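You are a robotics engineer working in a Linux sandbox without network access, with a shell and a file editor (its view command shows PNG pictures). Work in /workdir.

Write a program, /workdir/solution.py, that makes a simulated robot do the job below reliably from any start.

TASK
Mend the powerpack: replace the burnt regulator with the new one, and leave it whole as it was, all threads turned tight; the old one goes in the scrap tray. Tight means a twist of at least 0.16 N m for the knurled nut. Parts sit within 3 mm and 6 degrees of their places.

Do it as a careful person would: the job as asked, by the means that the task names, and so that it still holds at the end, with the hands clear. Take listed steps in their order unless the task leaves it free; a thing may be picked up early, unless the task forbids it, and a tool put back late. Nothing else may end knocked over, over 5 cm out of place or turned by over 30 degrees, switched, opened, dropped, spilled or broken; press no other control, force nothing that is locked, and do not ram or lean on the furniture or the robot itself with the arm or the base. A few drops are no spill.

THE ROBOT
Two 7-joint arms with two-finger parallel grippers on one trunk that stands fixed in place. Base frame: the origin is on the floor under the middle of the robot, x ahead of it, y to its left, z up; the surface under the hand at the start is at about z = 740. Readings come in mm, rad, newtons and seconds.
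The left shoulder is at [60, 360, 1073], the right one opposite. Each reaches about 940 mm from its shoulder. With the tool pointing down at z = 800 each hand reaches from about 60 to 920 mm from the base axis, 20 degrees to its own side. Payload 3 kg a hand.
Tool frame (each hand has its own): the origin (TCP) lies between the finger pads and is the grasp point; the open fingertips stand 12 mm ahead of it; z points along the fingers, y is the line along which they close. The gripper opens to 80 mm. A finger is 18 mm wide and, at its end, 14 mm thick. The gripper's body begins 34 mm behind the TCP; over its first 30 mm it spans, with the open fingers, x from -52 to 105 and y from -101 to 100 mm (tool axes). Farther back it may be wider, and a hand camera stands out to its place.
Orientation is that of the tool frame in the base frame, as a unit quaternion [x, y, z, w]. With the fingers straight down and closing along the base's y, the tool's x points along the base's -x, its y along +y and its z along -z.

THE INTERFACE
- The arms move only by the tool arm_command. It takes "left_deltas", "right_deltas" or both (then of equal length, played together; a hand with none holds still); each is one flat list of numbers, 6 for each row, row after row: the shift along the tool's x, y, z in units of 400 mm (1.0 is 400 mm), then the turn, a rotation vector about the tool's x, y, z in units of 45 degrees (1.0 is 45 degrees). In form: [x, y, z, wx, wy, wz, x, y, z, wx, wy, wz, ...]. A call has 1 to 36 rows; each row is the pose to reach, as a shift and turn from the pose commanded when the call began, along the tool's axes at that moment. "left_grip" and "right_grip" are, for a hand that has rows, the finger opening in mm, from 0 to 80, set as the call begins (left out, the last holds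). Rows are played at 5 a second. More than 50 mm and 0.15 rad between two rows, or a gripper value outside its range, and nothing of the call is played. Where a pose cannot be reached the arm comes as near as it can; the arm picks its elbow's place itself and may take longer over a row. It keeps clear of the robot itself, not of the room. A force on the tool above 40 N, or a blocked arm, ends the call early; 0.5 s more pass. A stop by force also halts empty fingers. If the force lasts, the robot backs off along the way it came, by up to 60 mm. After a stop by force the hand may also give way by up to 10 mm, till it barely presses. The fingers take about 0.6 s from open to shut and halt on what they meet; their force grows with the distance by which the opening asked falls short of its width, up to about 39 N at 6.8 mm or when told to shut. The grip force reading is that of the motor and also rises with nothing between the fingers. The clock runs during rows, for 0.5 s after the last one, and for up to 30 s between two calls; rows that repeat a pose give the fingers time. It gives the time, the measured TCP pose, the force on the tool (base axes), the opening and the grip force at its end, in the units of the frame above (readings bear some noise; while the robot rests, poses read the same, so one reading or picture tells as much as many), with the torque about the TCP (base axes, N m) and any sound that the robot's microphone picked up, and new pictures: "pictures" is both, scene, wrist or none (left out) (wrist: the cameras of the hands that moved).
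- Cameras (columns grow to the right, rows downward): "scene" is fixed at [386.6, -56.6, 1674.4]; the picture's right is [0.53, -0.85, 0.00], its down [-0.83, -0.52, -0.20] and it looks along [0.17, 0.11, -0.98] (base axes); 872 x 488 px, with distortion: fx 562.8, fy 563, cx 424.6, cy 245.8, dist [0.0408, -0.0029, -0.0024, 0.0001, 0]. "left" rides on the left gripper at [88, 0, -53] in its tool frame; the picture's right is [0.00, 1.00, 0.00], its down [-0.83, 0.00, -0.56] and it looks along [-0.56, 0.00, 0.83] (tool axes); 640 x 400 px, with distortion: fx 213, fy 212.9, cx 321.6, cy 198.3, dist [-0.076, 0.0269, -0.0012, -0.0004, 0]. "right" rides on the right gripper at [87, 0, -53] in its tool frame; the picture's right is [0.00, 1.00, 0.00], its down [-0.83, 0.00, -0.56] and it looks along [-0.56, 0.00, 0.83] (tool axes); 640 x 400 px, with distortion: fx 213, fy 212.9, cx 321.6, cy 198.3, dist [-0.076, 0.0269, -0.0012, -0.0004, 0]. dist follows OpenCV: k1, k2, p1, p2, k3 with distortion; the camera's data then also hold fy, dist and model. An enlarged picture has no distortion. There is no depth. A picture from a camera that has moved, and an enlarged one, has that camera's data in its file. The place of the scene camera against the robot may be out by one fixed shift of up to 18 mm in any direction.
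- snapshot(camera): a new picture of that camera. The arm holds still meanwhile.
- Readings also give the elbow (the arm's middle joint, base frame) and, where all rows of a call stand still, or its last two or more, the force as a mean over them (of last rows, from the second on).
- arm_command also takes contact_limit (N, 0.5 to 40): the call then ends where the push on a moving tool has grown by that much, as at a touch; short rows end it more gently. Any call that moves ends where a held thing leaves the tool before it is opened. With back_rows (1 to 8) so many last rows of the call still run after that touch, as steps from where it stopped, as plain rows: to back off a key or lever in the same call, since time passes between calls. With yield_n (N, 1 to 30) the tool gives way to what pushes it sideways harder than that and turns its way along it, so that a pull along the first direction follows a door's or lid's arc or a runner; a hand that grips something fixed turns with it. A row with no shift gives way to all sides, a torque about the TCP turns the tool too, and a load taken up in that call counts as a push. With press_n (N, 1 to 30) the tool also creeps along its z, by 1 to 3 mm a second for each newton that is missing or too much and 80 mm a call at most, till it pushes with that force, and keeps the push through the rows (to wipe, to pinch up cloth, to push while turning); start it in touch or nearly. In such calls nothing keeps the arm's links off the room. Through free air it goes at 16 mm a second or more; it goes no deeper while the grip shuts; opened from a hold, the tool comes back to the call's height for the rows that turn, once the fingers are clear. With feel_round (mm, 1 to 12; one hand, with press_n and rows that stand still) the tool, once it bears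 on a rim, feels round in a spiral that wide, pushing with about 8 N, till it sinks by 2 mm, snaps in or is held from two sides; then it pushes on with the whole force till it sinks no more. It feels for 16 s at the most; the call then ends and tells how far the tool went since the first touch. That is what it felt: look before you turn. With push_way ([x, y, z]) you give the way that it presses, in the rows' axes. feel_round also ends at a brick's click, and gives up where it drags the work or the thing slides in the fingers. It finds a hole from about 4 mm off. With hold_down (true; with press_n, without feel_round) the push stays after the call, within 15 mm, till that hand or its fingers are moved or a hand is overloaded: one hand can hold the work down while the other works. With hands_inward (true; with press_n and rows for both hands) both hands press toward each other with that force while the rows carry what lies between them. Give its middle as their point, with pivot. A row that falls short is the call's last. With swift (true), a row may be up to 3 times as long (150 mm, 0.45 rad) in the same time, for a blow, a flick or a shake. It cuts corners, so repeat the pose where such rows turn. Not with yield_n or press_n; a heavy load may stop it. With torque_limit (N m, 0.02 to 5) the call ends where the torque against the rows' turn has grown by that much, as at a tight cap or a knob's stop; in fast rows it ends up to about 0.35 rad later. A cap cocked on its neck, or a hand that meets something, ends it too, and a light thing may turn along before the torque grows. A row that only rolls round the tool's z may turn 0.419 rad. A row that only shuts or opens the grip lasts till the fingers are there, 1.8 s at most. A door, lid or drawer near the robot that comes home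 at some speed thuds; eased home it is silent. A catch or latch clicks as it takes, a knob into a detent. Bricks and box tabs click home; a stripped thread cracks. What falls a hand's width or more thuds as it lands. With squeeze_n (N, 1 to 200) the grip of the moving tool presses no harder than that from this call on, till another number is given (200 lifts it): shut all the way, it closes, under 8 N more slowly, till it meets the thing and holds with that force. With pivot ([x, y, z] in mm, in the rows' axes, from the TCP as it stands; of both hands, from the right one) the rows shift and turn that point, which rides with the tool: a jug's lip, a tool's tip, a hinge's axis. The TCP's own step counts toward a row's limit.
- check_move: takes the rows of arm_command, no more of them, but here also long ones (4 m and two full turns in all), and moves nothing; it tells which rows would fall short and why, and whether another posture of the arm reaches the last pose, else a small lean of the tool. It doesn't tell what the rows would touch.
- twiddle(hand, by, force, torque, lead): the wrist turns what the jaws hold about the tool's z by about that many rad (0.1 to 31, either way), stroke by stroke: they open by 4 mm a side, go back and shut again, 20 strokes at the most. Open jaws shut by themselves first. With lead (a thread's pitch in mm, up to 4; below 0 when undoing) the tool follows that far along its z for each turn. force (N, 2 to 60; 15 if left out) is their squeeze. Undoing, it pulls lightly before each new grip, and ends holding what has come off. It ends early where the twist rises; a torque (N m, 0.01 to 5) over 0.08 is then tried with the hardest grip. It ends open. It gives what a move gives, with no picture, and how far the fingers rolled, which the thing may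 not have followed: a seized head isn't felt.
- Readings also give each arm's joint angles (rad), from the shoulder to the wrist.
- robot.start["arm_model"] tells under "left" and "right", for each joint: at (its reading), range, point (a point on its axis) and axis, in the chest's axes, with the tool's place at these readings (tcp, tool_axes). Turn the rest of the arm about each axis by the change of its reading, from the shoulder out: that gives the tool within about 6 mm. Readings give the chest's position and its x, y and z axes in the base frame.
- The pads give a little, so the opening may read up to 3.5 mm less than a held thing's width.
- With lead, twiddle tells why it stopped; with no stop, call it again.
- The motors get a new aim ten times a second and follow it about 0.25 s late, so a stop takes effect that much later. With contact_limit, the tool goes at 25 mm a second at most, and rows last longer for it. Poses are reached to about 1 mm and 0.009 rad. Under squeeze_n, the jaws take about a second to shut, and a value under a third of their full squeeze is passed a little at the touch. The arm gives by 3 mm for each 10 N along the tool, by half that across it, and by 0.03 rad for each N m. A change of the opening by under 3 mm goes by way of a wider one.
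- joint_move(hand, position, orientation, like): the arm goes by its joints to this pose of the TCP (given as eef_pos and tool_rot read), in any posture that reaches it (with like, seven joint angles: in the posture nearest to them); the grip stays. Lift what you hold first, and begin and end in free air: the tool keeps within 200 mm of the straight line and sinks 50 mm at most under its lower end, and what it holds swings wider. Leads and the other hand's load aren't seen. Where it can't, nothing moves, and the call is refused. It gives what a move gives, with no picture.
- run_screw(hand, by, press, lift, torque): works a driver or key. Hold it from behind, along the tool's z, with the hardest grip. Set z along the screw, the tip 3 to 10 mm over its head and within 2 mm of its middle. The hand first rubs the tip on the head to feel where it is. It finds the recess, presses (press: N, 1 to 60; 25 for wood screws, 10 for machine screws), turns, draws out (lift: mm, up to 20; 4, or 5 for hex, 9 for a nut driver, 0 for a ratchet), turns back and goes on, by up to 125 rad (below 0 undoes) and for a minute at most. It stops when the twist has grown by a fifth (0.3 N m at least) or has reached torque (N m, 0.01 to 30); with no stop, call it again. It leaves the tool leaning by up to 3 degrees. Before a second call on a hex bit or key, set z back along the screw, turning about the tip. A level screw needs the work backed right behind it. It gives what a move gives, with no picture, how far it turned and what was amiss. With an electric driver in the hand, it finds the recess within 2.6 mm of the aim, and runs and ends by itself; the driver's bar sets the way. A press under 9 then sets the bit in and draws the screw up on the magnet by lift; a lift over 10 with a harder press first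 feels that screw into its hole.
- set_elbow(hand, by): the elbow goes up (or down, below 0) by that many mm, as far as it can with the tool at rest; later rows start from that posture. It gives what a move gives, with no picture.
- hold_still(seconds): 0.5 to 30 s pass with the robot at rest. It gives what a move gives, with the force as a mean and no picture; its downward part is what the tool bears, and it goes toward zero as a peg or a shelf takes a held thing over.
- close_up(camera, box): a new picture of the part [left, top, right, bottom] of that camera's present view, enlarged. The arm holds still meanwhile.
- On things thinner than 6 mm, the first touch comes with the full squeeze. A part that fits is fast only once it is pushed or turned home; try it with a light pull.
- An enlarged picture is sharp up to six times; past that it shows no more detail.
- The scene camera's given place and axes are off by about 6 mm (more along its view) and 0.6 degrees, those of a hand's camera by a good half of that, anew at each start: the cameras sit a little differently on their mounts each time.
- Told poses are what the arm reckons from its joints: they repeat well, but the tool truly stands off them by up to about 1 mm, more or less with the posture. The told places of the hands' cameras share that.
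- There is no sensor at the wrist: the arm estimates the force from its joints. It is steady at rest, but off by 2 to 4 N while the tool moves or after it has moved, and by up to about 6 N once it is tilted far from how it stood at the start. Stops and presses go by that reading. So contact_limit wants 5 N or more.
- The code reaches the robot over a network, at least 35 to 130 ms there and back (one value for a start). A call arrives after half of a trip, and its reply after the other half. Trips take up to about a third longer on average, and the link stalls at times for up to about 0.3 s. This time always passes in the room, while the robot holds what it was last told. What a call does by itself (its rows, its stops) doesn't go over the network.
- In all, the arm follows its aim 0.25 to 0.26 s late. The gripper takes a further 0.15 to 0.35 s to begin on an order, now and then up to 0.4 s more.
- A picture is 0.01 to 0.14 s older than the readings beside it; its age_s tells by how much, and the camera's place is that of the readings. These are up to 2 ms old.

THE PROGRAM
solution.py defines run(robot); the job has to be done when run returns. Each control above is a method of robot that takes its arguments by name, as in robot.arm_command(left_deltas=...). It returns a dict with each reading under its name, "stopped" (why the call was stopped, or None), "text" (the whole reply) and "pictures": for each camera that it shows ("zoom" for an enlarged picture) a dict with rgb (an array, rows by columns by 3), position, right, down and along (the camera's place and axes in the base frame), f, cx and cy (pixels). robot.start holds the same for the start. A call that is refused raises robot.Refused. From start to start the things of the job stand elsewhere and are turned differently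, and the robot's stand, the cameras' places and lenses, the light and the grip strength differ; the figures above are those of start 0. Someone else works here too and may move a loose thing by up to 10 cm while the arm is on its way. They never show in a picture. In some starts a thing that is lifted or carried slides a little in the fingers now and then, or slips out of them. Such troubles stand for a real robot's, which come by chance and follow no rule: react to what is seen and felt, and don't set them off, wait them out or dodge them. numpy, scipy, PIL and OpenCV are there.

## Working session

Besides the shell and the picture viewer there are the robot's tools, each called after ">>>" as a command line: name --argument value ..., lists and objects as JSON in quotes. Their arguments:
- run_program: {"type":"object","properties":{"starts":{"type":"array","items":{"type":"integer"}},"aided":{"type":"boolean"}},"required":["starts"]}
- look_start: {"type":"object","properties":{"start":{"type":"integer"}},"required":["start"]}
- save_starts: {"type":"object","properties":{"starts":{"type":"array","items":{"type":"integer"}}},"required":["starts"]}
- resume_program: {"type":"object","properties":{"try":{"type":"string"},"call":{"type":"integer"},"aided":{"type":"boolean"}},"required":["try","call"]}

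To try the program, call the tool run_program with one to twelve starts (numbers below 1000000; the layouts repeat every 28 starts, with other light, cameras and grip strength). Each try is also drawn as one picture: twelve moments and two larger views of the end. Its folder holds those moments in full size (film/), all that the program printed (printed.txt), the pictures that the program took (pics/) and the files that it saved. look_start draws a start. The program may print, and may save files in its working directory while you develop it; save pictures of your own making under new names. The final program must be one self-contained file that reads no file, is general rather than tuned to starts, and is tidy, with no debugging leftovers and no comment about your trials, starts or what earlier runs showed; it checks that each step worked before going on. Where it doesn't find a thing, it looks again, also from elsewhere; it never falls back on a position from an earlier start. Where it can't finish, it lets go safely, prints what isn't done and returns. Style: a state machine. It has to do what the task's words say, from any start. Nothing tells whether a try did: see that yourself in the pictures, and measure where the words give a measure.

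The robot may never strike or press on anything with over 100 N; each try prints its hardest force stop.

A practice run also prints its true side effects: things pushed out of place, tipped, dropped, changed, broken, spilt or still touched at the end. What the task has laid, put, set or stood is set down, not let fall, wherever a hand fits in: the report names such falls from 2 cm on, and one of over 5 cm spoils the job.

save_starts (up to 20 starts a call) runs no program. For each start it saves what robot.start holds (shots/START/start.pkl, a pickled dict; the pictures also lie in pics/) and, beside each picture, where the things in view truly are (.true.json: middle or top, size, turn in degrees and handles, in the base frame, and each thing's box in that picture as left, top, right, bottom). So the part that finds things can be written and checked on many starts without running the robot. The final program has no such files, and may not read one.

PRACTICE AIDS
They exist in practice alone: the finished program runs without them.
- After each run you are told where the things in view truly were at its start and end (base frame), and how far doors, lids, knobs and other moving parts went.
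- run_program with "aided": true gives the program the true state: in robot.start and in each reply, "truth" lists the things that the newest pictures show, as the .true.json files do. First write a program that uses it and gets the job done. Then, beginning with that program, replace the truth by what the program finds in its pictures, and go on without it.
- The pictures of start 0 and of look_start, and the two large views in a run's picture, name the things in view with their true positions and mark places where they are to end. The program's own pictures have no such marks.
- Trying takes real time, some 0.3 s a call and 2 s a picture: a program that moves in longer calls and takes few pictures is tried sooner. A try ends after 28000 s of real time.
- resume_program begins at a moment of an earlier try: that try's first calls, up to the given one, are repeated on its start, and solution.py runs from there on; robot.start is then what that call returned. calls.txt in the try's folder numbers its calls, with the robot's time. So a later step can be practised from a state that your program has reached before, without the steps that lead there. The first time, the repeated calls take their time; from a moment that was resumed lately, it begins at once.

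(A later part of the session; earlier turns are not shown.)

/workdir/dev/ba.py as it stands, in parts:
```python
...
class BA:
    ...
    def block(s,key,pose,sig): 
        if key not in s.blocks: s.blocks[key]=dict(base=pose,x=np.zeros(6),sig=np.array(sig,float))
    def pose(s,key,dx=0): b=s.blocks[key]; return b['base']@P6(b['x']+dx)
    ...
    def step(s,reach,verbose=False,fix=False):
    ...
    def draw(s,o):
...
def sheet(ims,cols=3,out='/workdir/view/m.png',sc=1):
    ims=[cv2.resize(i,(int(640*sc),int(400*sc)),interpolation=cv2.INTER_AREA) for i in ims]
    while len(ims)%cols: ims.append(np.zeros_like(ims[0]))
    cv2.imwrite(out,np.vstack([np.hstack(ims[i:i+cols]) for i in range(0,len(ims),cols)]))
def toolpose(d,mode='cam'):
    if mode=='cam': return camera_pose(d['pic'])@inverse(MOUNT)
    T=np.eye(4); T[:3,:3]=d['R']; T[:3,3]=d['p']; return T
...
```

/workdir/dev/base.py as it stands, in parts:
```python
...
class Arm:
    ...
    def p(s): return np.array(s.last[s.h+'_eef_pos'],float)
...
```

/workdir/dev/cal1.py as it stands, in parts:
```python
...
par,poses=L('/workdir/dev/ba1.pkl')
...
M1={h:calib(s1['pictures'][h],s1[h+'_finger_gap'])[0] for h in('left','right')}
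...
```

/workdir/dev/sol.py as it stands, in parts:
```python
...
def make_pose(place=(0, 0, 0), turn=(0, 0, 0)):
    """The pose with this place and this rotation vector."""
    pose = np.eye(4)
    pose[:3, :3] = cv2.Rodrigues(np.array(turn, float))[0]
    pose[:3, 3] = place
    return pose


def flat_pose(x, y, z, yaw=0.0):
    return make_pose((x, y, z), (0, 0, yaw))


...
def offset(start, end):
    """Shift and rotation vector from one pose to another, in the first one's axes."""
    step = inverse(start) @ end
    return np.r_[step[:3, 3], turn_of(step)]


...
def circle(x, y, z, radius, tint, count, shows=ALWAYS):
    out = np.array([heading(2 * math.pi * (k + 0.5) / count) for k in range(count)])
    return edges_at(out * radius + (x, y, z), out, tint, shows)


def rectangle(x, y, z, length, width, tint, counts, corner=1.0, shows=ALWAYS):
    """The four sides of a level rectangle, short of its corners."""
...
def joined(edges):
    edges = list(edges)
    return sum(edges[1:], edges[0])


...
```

View /workdir/view/m.png

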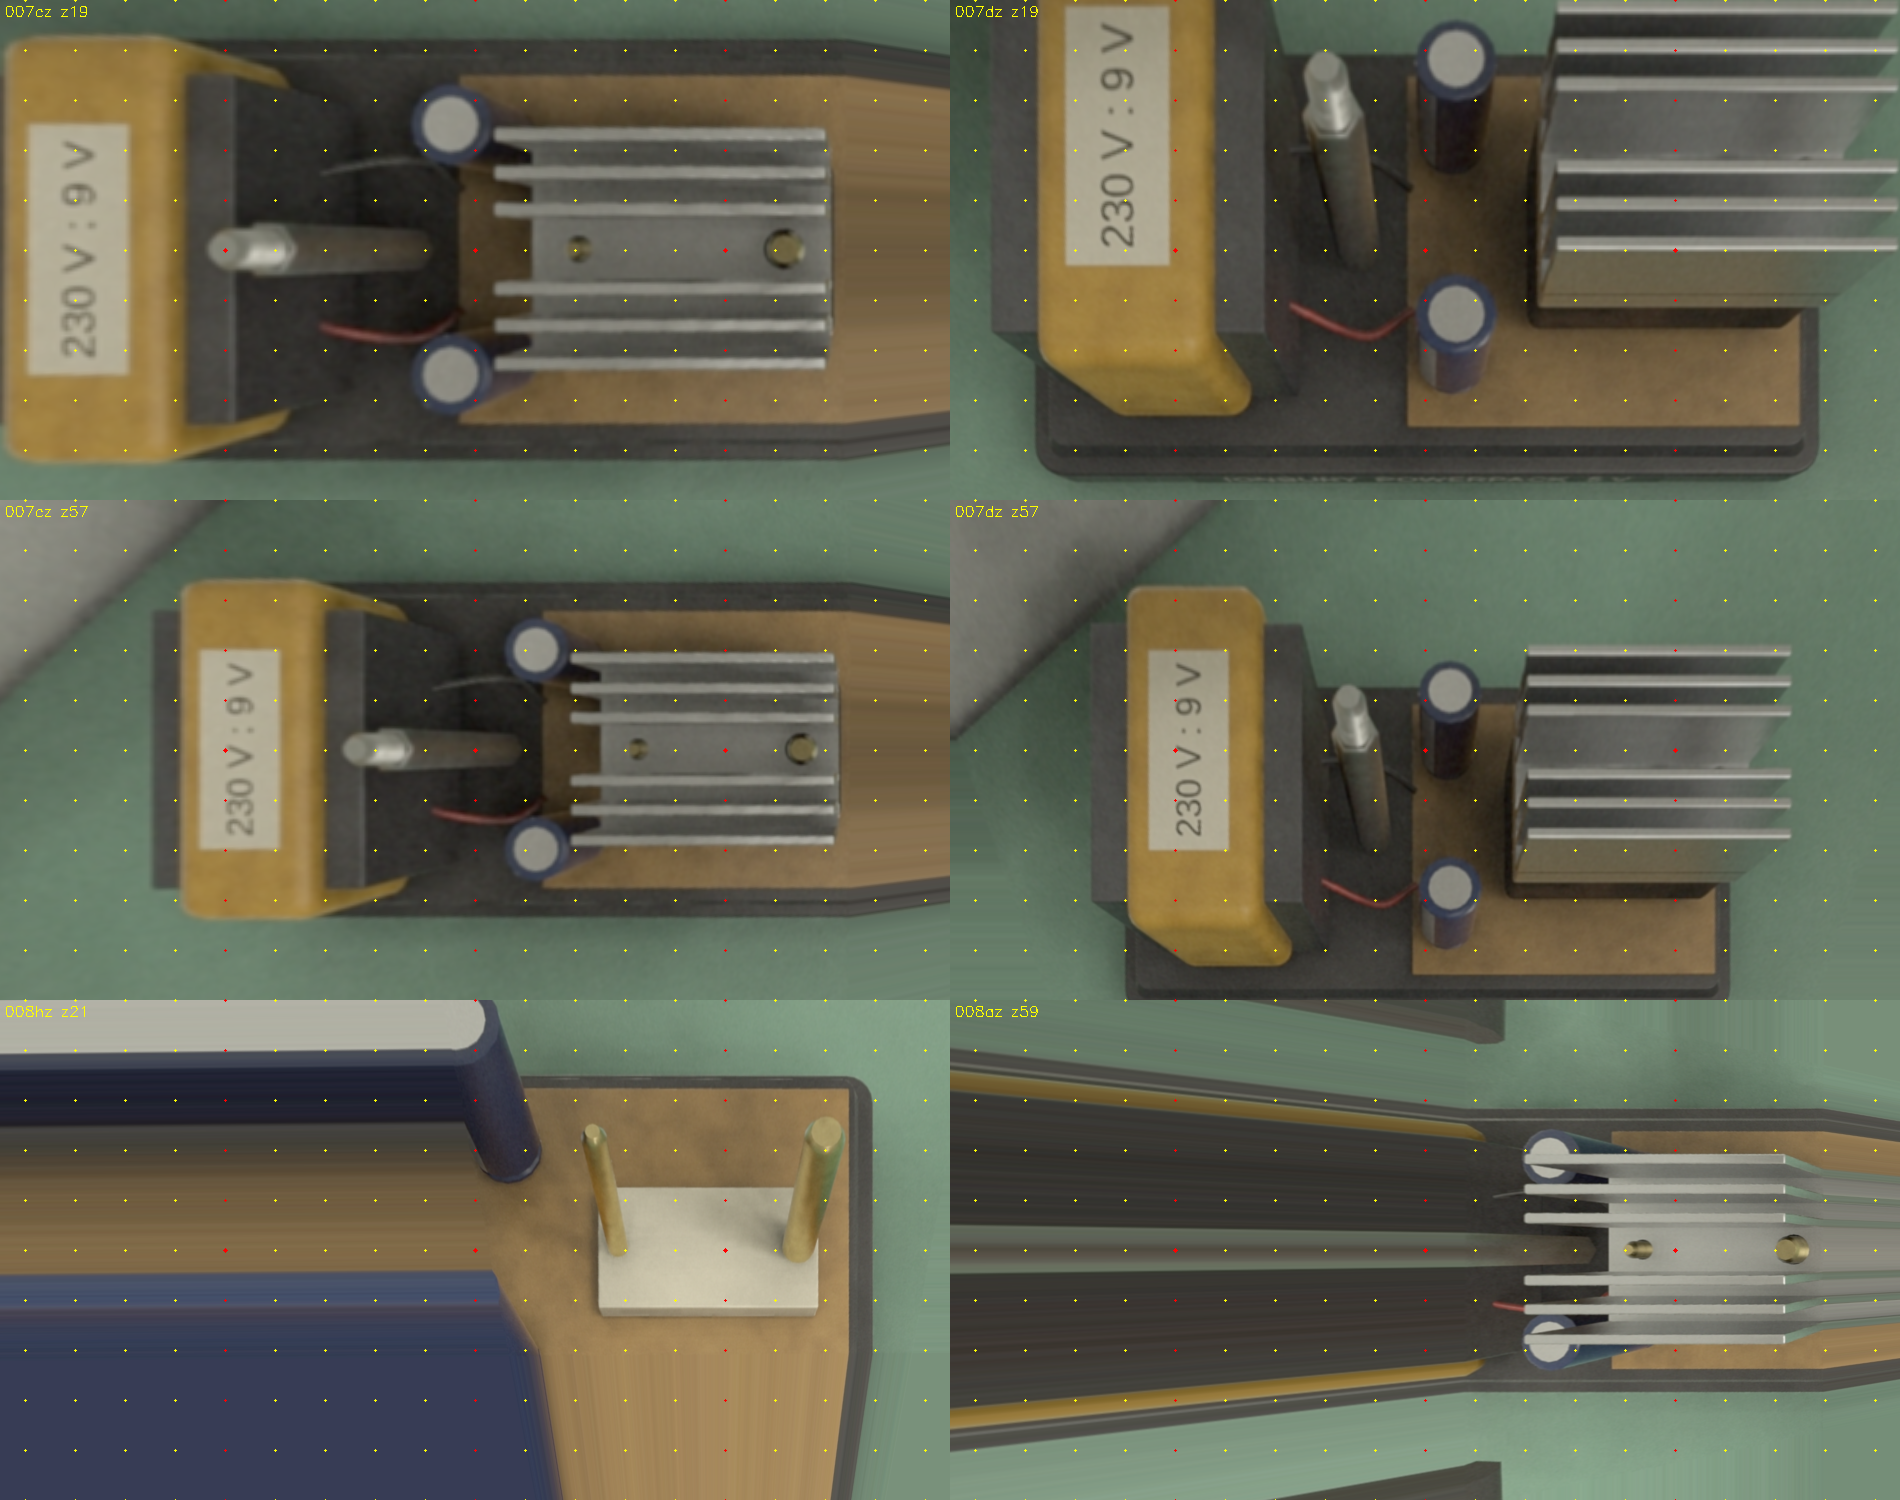

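```bash
cd /workdir; cat > dev/ba2.py <<'E'
import sys; sys.path.insert(0,'/workdir/dev')
from cal1 import *
def base(p,gap=None):
    return joined([rectangle(p['px'],0,p['pz'],p['pl'],p['pw'],MORE_RED,(12,10)),rectangle(p['tx'],0,p['tz'],p['tl'],p['tw'],MORE_BLUE,(4,8)),
       circle(p['cx'],p['cy'],p['cz'],p['cr'],LIGHTER,12),circle(p['cx'],-p['cy'],p['cz'],p['cr'],LIGHTER,12),rectangle(0,0,p['bz2'],p['bl'],p['bw'],DARKER,(12,6),8,AVERTED)])
def seat(p,gap=None):
    return base(p)+rectangle(p['dx'],0,p['dz'],p['dl'],p['dw'],MORE_BLUE,(8,5))
def sink(p,gap=None):
    E=[rectangle(0,s*p[f'f{k}'],22,p['fl'],p['fw'],LIGHTER,(6,1),0.5) for k in range(3) for s in(-1,1)]
    return joined(E+[circle(18,0,p['hz'],p['hb'],DARKER,10),circle(-18,0,p['hz'],p['hs'],DARKER,8)])
def old(p,gap=None):
    return joined([rectangle(0,0,16,25.1,26.1,LIGHTER,(8,8),2),rectangle(0,0,16,52,34,DARKER,(8,5),3,AVERTED),circle(18,0,16,3.55,DARKER,12),circle(-18,0,16,2.36,DARKER,10)])
P2=dict(px=36.,pz=19.,pl=78.,pw=70.,tx=-47.3,tz=57.,tl=16.,tw=40.,cx=5.3,cy=22.,cz=42.5,cr=5.,bz2=12.,bl=164.,bw=88.,dx=46.3,dz=21.,dl=44.,dw=24.,
 f0=6.2,f1=12.1,f2=18.1,fl=52.,fw=1.8,hz=4.,hb=3.6,hs=2.4,nr=11.8,nh=3.2,nz=3.,nr2=11.8)
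B=BA(P2,list(P2)); T=flat_pose(638,-39,740,-177*DEG)
B.block('m',M1['left'],[.05,.05,.05,.002,.002,.002]); B.block('base',T,[1,1,.02,1e-4,1e-4,.02])
B.block('sink',T@make_pose((46,0,37)),[1,1,.5,1e-4,1e-4,.02]); B.block('old',T@make_pose((46,0,21)),[1,1,.5,1e-4,1e-4,.02])
def add(f,model,obj,pose=None,sig=None):
    d=L(f'runs/{f[:3]}_start1/{f[3:]}.pkl'); B.block(('j',f),np.eye(4),(0.15,0.15,0.3)+(0.0005,)*3)
    if pose is not None: B.block(obj,pose(d),sig)
    B.add(f+model.__name__,d['pic'],toolpose(d),'m',model,obj,jit=('j',f))
def tp(name,h):
    def f(d):
        t={x['name']:x for x in d['truth']}[name]; return flat_pose(*t['centre'][:2],t['centre'][2]-h/2,t['yaw']*DEG)
    return f
for f in ('007cz','007dz','007ez','008az'): add(f,base,'base'); add(f,sink,'sink')
add('008dz',base,'base'); add('008dz',old,'old')
for f in ('008gz','008hz','008iz'): add(f,seat,'base')
add('008bz',sink,'s2',tp('heat sink',22),[1,1,1,.01,.01,.02]); add('008cz',sink,'s3',tp('heat sink',22),[1,1,.05,1e-4,1e-4,.02])
add('008ez',old,'o2',tp('burnt regulator',16),[1,1,1,.01,.01,.02]); add('008fz',old,'o3',tp('burnt regulator',16),[1,1,1,.01,.01,.02])
add('006az',nut,'n1',tp('knurled nut',15),[1,1,1,.01,.01,.002])
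n0=len(B.obs)
for s in (2,6,12,17,23,11,19,26):
    B.block(('m',s),poses['m',s,'l'],[.01]*3+[1e-5]*3); B.block(('n',s),poses['cover',s]@make_pose((-14,0,52.7)),[1,1,.3,1e-4,1e-4,1e-3])
    for k in range(4):
        d=L(f'runs/016_start{s}/c{k}.pkl'); B.block(('j',s,k),poses['j',s,f'c{k}'],[.01]*3+[1e-5]*3); B.add(f'{s}c{k}',d['pic'],toolpose(d),('m',s),nut,('n',s),jit=('j',s,k))
for r in (1.5,1.5,1.5): B.step(r,fix=True)
for r in (1.5,1.5,1.5,1,1,1,.7,.7,.5,.5): B.step(r)
B.step(.5,True)
print({k:round(float(v),2) for k,v in B.par.items()})
for k in ('sink','old'): print(k,offset(B.pose('base'),B.pose(k)))
for k in ('m','base','s2','s3','o2','o3','n1'): print(k,B.blocks[k]['x']*[1,1,1,1e3,1e3,1e3])
print('nut',np.array([B.blocks['n',s]['x'][:3] for s in (2,6,12,17,23,11,19,26)]).T)
sheet([B.draw(o) for o in B.obs[:n0+2]],4,sc=0.78)
E
python3 dev/ba2.py
```

```text
0.5 {'base': [0.85, 0.1], 'sink': [0.88, 0.21], 'old': [0.81, 0.18], 'seat': [0.91, 0.14], 'nut': [0.88, 0.16]}
{'px': 35.51, 'pz': 17.66, 'pl': 79.03, 'pw': 70.09, 'tx': -47.94, 'tz': 56.29, 'tl': 16.08, 'tw': 40.05, 'cx': 5.03, 'cy': 21.97, 'cz': 41.85, 'cr': 4.79, 'bz2': 11.61, 'bl': 163.56, 'bw': 87.56, 'dx': 46.06, 'dz': 21.04, 'dl': 43.9, 'dw': 23.97, 'f0': 6.22, 'f1': 11.99, 'f2': 17.99, 'fl': 51.83, 'fw': 1.87, 'hz': 5.13, 'hb': 3.61, 'hs': 2.38, 'nr': 11.17, 'nh': 2.9, 'nz': 4.24, 'nr2': 11.29}
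sink [45.52  0.09 36.99  0.    0.    0.  ]
old [45.75  0.04 21.26  0.   -0.    0.  ]
m [ 0.03 -0.   -0.01  1.91 -0.97 -0.8 ]
base [ 0.58  0.15  0.   -0.01  0.    0.32]
s2 [ 0.09  0.05 -0.3  -0.96  2.92  1.07]
s3 [-0.6   0.17 -0.    0.   -0.    4.34]
o2 [ 0.22  0.43 -0.56  1.45  0.34 -0.09]
o3 [ 0.31  0.34 -0.18 -1.58 -0.13 -3.63]
n1 [ 0.37 -0.06  0.52 -2.64  4.06  0.  ]
nut [[ 0.08  0.03  0.07  0.07  0.1   0.07  0.01 -0.02]
 [-0.01 -0.05 -0.01  0.   -0.03 -0.03 -0.06 -0.05]
 [ 0.06  0.03 -0.01 -0.05  0.04 -0.02 -0.08 -0.06]]
```

View /workdir/view/m.png

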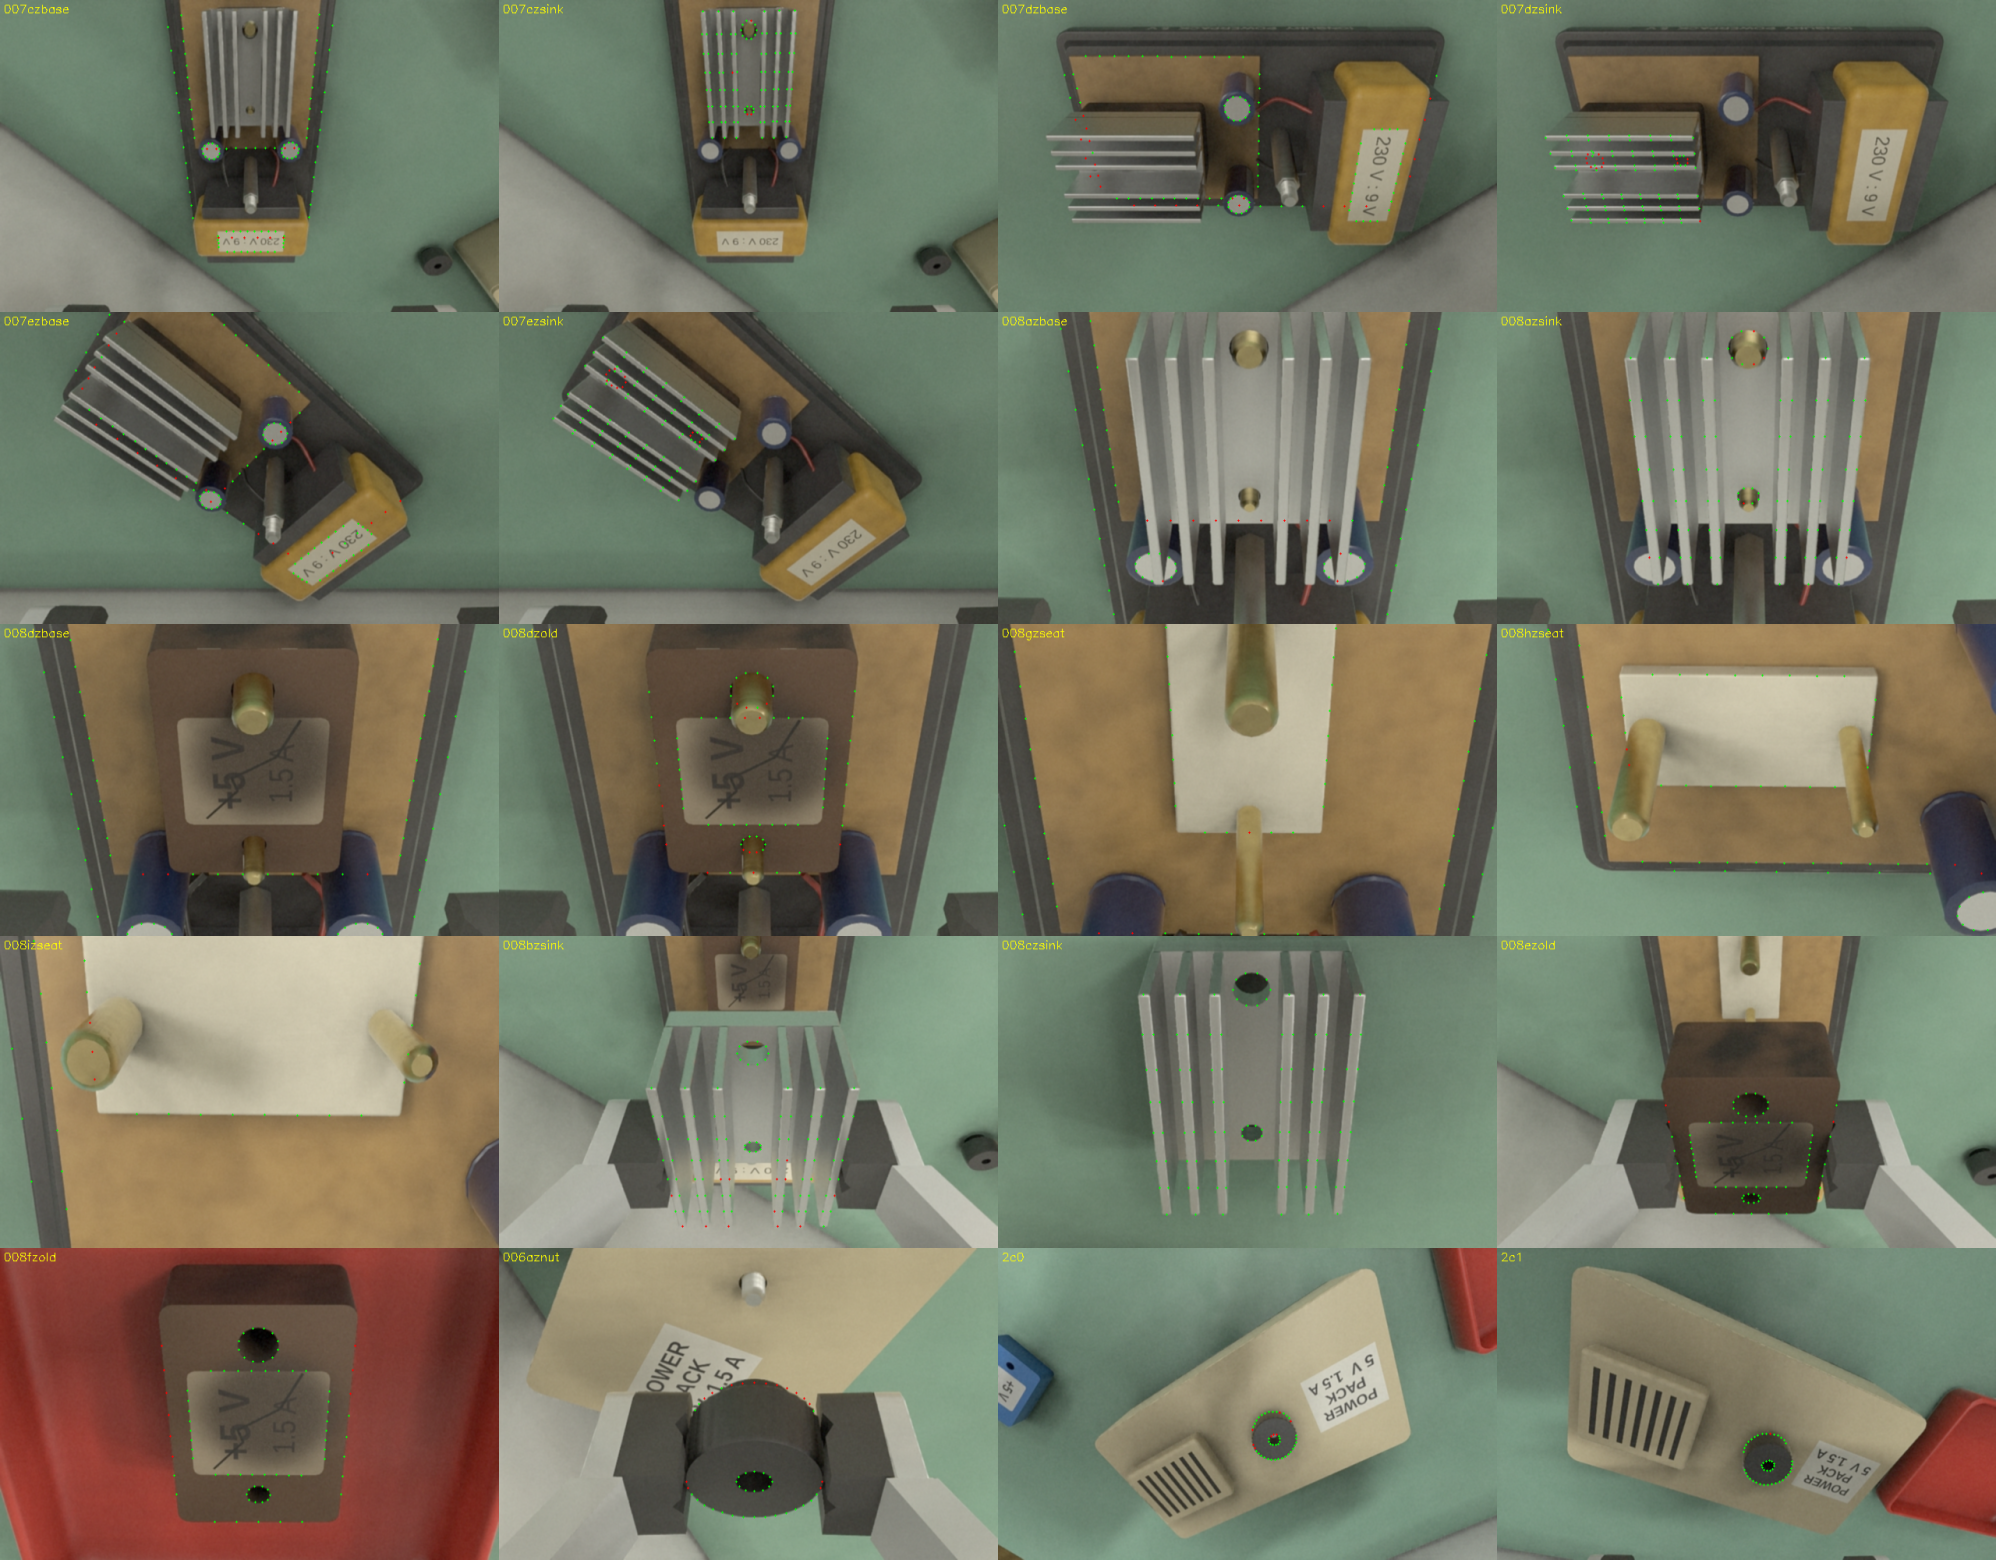

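```bash
cd /workdir; sed -n '/^def run/,$p' runs/012_start1/solution.py; tail -n 22 runs/012_start1/printed.txt | cut -c1-330; echo; cut -c1-200 runs/013_start1/printed.txt | tail -n 22; echo;  cut -c1-170 runs/014_start1/printed.txt | tail -n 34
```

```text
def run(robot):
    a=Arm(robot,'left')
    N=np.array([651.4,-38.3,0])
    def T(): 
        t=truth(robot.snapshot(camera='left')); print('   nut',t['knurled nut']['foot_top_z'],t['knurled nut']['yaw'],t['knurled nut']['tilt'],'base',t['powerpack base']['centre'],t['powerpack base']['yaw'])
    a.cp[:2]=N[:2]
    z=a.p[2]
    a.go(press_n=4,hold=3); T()
    a.cp[:2]=N[:2]
    a.go(None,down(80),ang=0.15,press_n=4); T()
    z0=a.p[2]; a.up(2,hold=2); print('rise',a.p[2]-z0); a.up(-2); T()
    z=824.7
    for i in range(19):
        a.go(grip=33,quiet=True)
        a.go(N+[0,0,z],down(200),ang=0.4,quiet=True) if 0 else a.go(N+[0,0,z],down(200),ang=0.15,quiet=True)
        a.go(grip=0,squeeze_n=25,quiet=True)
        z-=1/3
        r=a.go(N+[0,0,z],down(80),ang=0.15,torque_limit=0.15)
        T()
        if r['stopped']: print(r['text']); break
clock: 574.1
left_eef_pos: [651.7, -38.3, 818.9]
left_tool_rot: [-0.034, 0.999, 0.0, -0.001]
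left_wrist_force: [1.6, -0.9, 0.5]
left_ft_torque: [-0.11, -0.16, -0.08]
left_finger_gap: 22.8
left_gripper_force: 22.2
left_joint angles: [0.552, 0.826, 0.049, 1.496, -0.049, 0.824, 0.688]
left_elbow: [303.0, 204.8, 1227.1]
right_eef_pos: [429.9, -225.0, 1034.7]
right_tool_rot: [-0.001, 1.0, 0.0, 0.0]
right_wrist_force: [-1.0, -0.2, 0.1]
right_ft_torque: [0.17, -0.13, 0.08]
right_finger_gap: 79.9
right_gripper_force: 0.1
right_joint angles: [0.237, -0.429, 0.11, 2.609, 0.056, 0.962, 0.304]
right_elbow: [1.8, -364.9, 1394.1]
left joints allow a turn about the tool's z of: [4.712, -1.745]
chest position: [-0.1, -0.1, 1072.9]
chest axes: [[1.0, 0.0, 0.0], [0.0, 1.0, 0.0], [0.0, 0.0, 1.0]]
stops so far: 1, the hardest at 40 N
stopped in row 3 (left hand): the torque grew by the amount asked; the commanded pose is now the measured one

ccw 163.9 tool 163.7 T [-0.37, -0.03, -0.1] F [1.1, 0.8, 1.0] nut 148.0 base [637.0, -39.0, 776.0] -177.0 None []
ccw 165.9 tool 165.6 T [-0.34, 0.04, -0.17] F [-0.5, 2.7, 2.9] nut 149.0 base [637.0, -39.0, 776.0] -177.0 None []
ccw 167.9 tool 167.5 T [-0.03, -0.23, -0.11] F [-0.1, 1.2, 1.5] nut 150.0 base [637.0, -39.0, 776.0] -177.0 None []
ccw 169.9 tool 169.6 T [-0.08, -0.09, -0.24] F [2.0, -1.1, 0.9] nut 152.0 base [637.0, -39.0, 776.0] -177.0 None []
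ccw 171.9 tool 171.7 T [0.07, -0.01, -0.33] F [0.8, -0.5, 0.7] nut 154.0 base [637.0, -39.0, 776.0] -177.0 None []
ccw 173.9 tool 173.9 T [-0.42, 0.02, -0.08] F [2.1, 0.3, 1.0] nut 156.0 base [637.0, -39.0, 776.0] -177.0 None []
ccw 175.9 tool 175.8 T [0.0, -0.05, -0.08] F [0.9, 0.3, 0.5] nut 158.0 base [637.0, -39.0, 776.0] -177.0 None []
ccw 177.9 tool 177.7 T [0.04, -0.04, -0.06] F [1.0, 0.8, 0.4] nut 160.0 base [637.0, -39.0, 776.0] -177.0 None []
ccw 179.9 tool 179.9 T [-0.25, -0.05, -0.09] F [-1.3, 2.8, 2.7] nut 162.0 base [637.0, -39.0, 776.0] -177.0 None []
ccw 181.9 tool 181.7 T [-0.2, -0.14, -0.06] F [-2.0, 2.0, 2.9] nut 164.0 base [637.0, -39.0, 776.0] -177.0 None []
ccw 183.9 tool 183.8 T [0.01, -0.05, -0.07] F [-0.3, -0.2, 0.9] nut 166.0 base [637.0, -39.0, 776.0] -177.0 None []
ccw 185.9 tool 185.7 T [-0.13, -0.24, -0.12] F [-0.8, -0.1, 0.6] nut 168.0 base [637.0, -39.0, 776.0] -177.0 None []
ccw 187.9 tool 187.9 T [-0.24, -0.09, -0.28] F [1.9, -1.3, 0.0] nut 170.0 base [637.0, -39.0, 776.0] -177.0 None []
ccw 189.9 tool 190.0 T [0.04, 0.06, -0.07] F [1.3, -1.1, -0.1] nut 172.0 base [637.0, -39.0, 776.0] -177.0 None []
ccw 191.9 tool 191.9 T [-0.09, -0.1, -0.01] F [2.5, -1.8, 0.1] nut 174.0 base [637.0, -39.0, 776.0] -177.0 None []
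ccw 193.9 tool 193.8 T [0.01, 0.0, -0.04] F [2.7, -2.0, 0.0] nut 176.0 base [637.0, -39.0, 776.0] -177.0 None []
ccw 195.9 tool 195.9 T [-0.02, -0.12, -0.12] F [-1.7, 1.7, 2.9] nut 178.0 base [637.0, -39.0, 776.0] -177.0 None []
ccw 197.9 tool 197.8 T [0.09, 0.11, -0.05] F [1.7, -0.2, 0.6] nut -180.0 base [637.0, -39.0, 776.0] -177.0 None []
ccw 199.9 tool 200.1 T [0.0, -0.06, -0.17] F [1.1, 0.4, 1.5] nut -177.0 base [637.0, -39.0, 776.0] -177.0 None []
ccw 201.9 tool 201.8 T [-0.09, -0.03, -0.08] F [2.4, -0.2, 1.0] nut -175.0 base [637.0, -39.0, 776.0] -177.0 None []
ccw 203.9 tool 203.9 T [-0.13, 0.02, -0.07] F [-0.7, 1.6, 3.4] nut -173.0 base [637.0, -39.0, 776.0] -177.0 None []
ccw 205.9 tool 206.1 T [-0.05, -0.06, -0.13] F [0.3, 0.0, 1.5] nut -171.0 base [637.0, -39.0, 776.0] -177.0 None []

    tq mean -0.007 sd 0.040
real 42.973761320114136
[-0.04, -0.02, -0.02, 0.02]
back t 611.6 tool 224.0 z 818.9 gap 22.8 T [-0.02, -0.07, -0.08] F [-0.6, -0.3, 0.1] nut -151.0 base [637.0, -39.0, 776.0] -177.0 None ['stops so far: 1, the hardest at 4
tw t 616.8 tool 195.3 z 818.8 gap 37.0 T [-0.2, -0.14, 0.04] F [-0.2, 0.7, 0.3] nut -180.0 base [637.0, -39.0, 776.0] -177.0 None ['stops so far: 1, the hardest at 40 N',
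tw t 633.4 tool 139.1 z 819.5 gap 36.5 T [-0.03, 0.08, -0.07] F [1.3, -0.2, 0.3] nut 163.0 base [637.0, -39.0, 776.0] -177.0 None ['stops so far: 1, the hardest at 40 N',
    tq mean -0.074 sd 0.013
back t 644.7 tool 199.8 z 819.0 gap 33.4 T [-0.02, -0.07, -0.07] F [0.7, -0.9, 1.6] nut 163.0 base [637.0, -39.0, 776.0] -177.0 None ['stops so far: 1, the hardest at 40 
    tq mean -0.031 sd 0.008
cw 192.0 t 655.9 tool 192.4 z 818.9 gap 23.0 T [0.27, -0.02, 0.11] F [-0.3, -1.2, 1.6] nut 156.0 base [637.0, -39.0, 776.0] -177.0 None ['stops so far: 1, the hardest at 
    tq mean 0.055 sd 0.070
cw 184.0 t 666.0 tool 184.2 z 818.8 gap 23.3 T [-0.21, -0.13, 0.29] F [0.1, -0.4, 0.6] nut 155.0 base [637.0, -39.0, 776.0] -177.0 None ['stops so far: 1, the hardest at 
    tq mean -0.015 sd 0.067
cw 176.0 t 676.0 tool 176.1 z 818.7 gap 22.8 T [-0.1, -0.09, 0.08] F [1.1, -1.3, -0.1] nut 155.0 base [637.0, -39.0, 776.0] -177.0 None ['stops so far: 1, the hardest at 
    tq mean -0.025 sd 0.085
cw 168.0 t 686.0 tool 168.5 z 818.5 gap 22.8 T [-0.08, -0.05, 0.32] F [0.7, -0.9, -0.7] nut 155.0 base [637.0, -39.0, 776.0] -177.0 None ['stops so far: 1, the hardest at
    tq mean 0.081 sd 0.109
cw 160.0 t 696.0 tool 160.7 z 818.5 gap 22.8 T [0.11, -0.05, 0.45] F [0.9, -2.0, 0.7] nut 149.0 base [637.0, -39.0, 776.0] -177.0 None ['stops so far: 1, the hardest at 4
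    tq mean 0.111 sd 0.129
cw 152.0 t 706.0 tool 152.3 z 818.5 gap 23.0 T [-0.03, -0.11, 0.24] F [1.8, -2.0, 0.1] nut 147.0 base [637.0, -39.0, 776.0] -177.0 None ['stops so far: 1, the hardest at 
    tq mean 0.116 sd 0.082
cw 144.0 t 716.1 tool 144.4 z 818.4 gap 23.3 T [0.19, -0.26, 0.0] F [-1.2, -2.2, 0.7] nut 147.0 base [637.0, -39.0, 776.0] -177.0 None ['stops so far: 1, the hardest at 4
    tq mean -0.054 sd 0.125
cw 136.0 t 726.1 tool 136.0 z 818.4 gap 22.8 T [-0.11, -0.1, 0.13] F [0.0, -0.8, 0.7] nut 147.0 base [637.0, -39.0, 776.0] -177.0 None ['stops so far: 1, the hardest at 4
    tq mean -0.116 sd 0.109
cw 128.0 t 736.1 tool 128.9 z 818.4 gap 22.8 T [-0.06, -0.02, 0.43] F [3.1, -0.7, 0.3] nut 147.0 base [637.0, -39.0, 776.0] -177.0 None ['stops so far: 1, the hardest at 
    tq mean 0.111 sd 0.090
cw 120.0 t 746.1 tool 120.3 z 818.4 gap 23.0 T [-0.12, -0.23, 0.11] F [-0.9, -0.1, 1.7] nut 146.0 base [637.0, -39.0, 776.0] -177.0 None ['stops so far: 1, the hardest at
    tq mean 0.042 sd 0.080
cw 112.0 t 756.1 tool 112.3 z 818.3 gap 23.0 T [-0.03, 0.22, 0.1] F [-1.8, -2.0, 1.1] nut 146.0 base [637.0, -39.0, 776.0] -177.0 None ['stops so far: 1, the hardest at 4
    tq mean 0.055 sd 0.098
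cw 104.0 t 766.3 tool 103.8 z 818.3 gap 22.8 T [-0.11, 0.04, -0.07] F [-1.5, -0.4, 0.8] nut 146.0 base [637.0, -39.0, 776.0] -177.0 None ['stops so far: 1, the hardest at
    tq mean -0.115 sd 0.082
```

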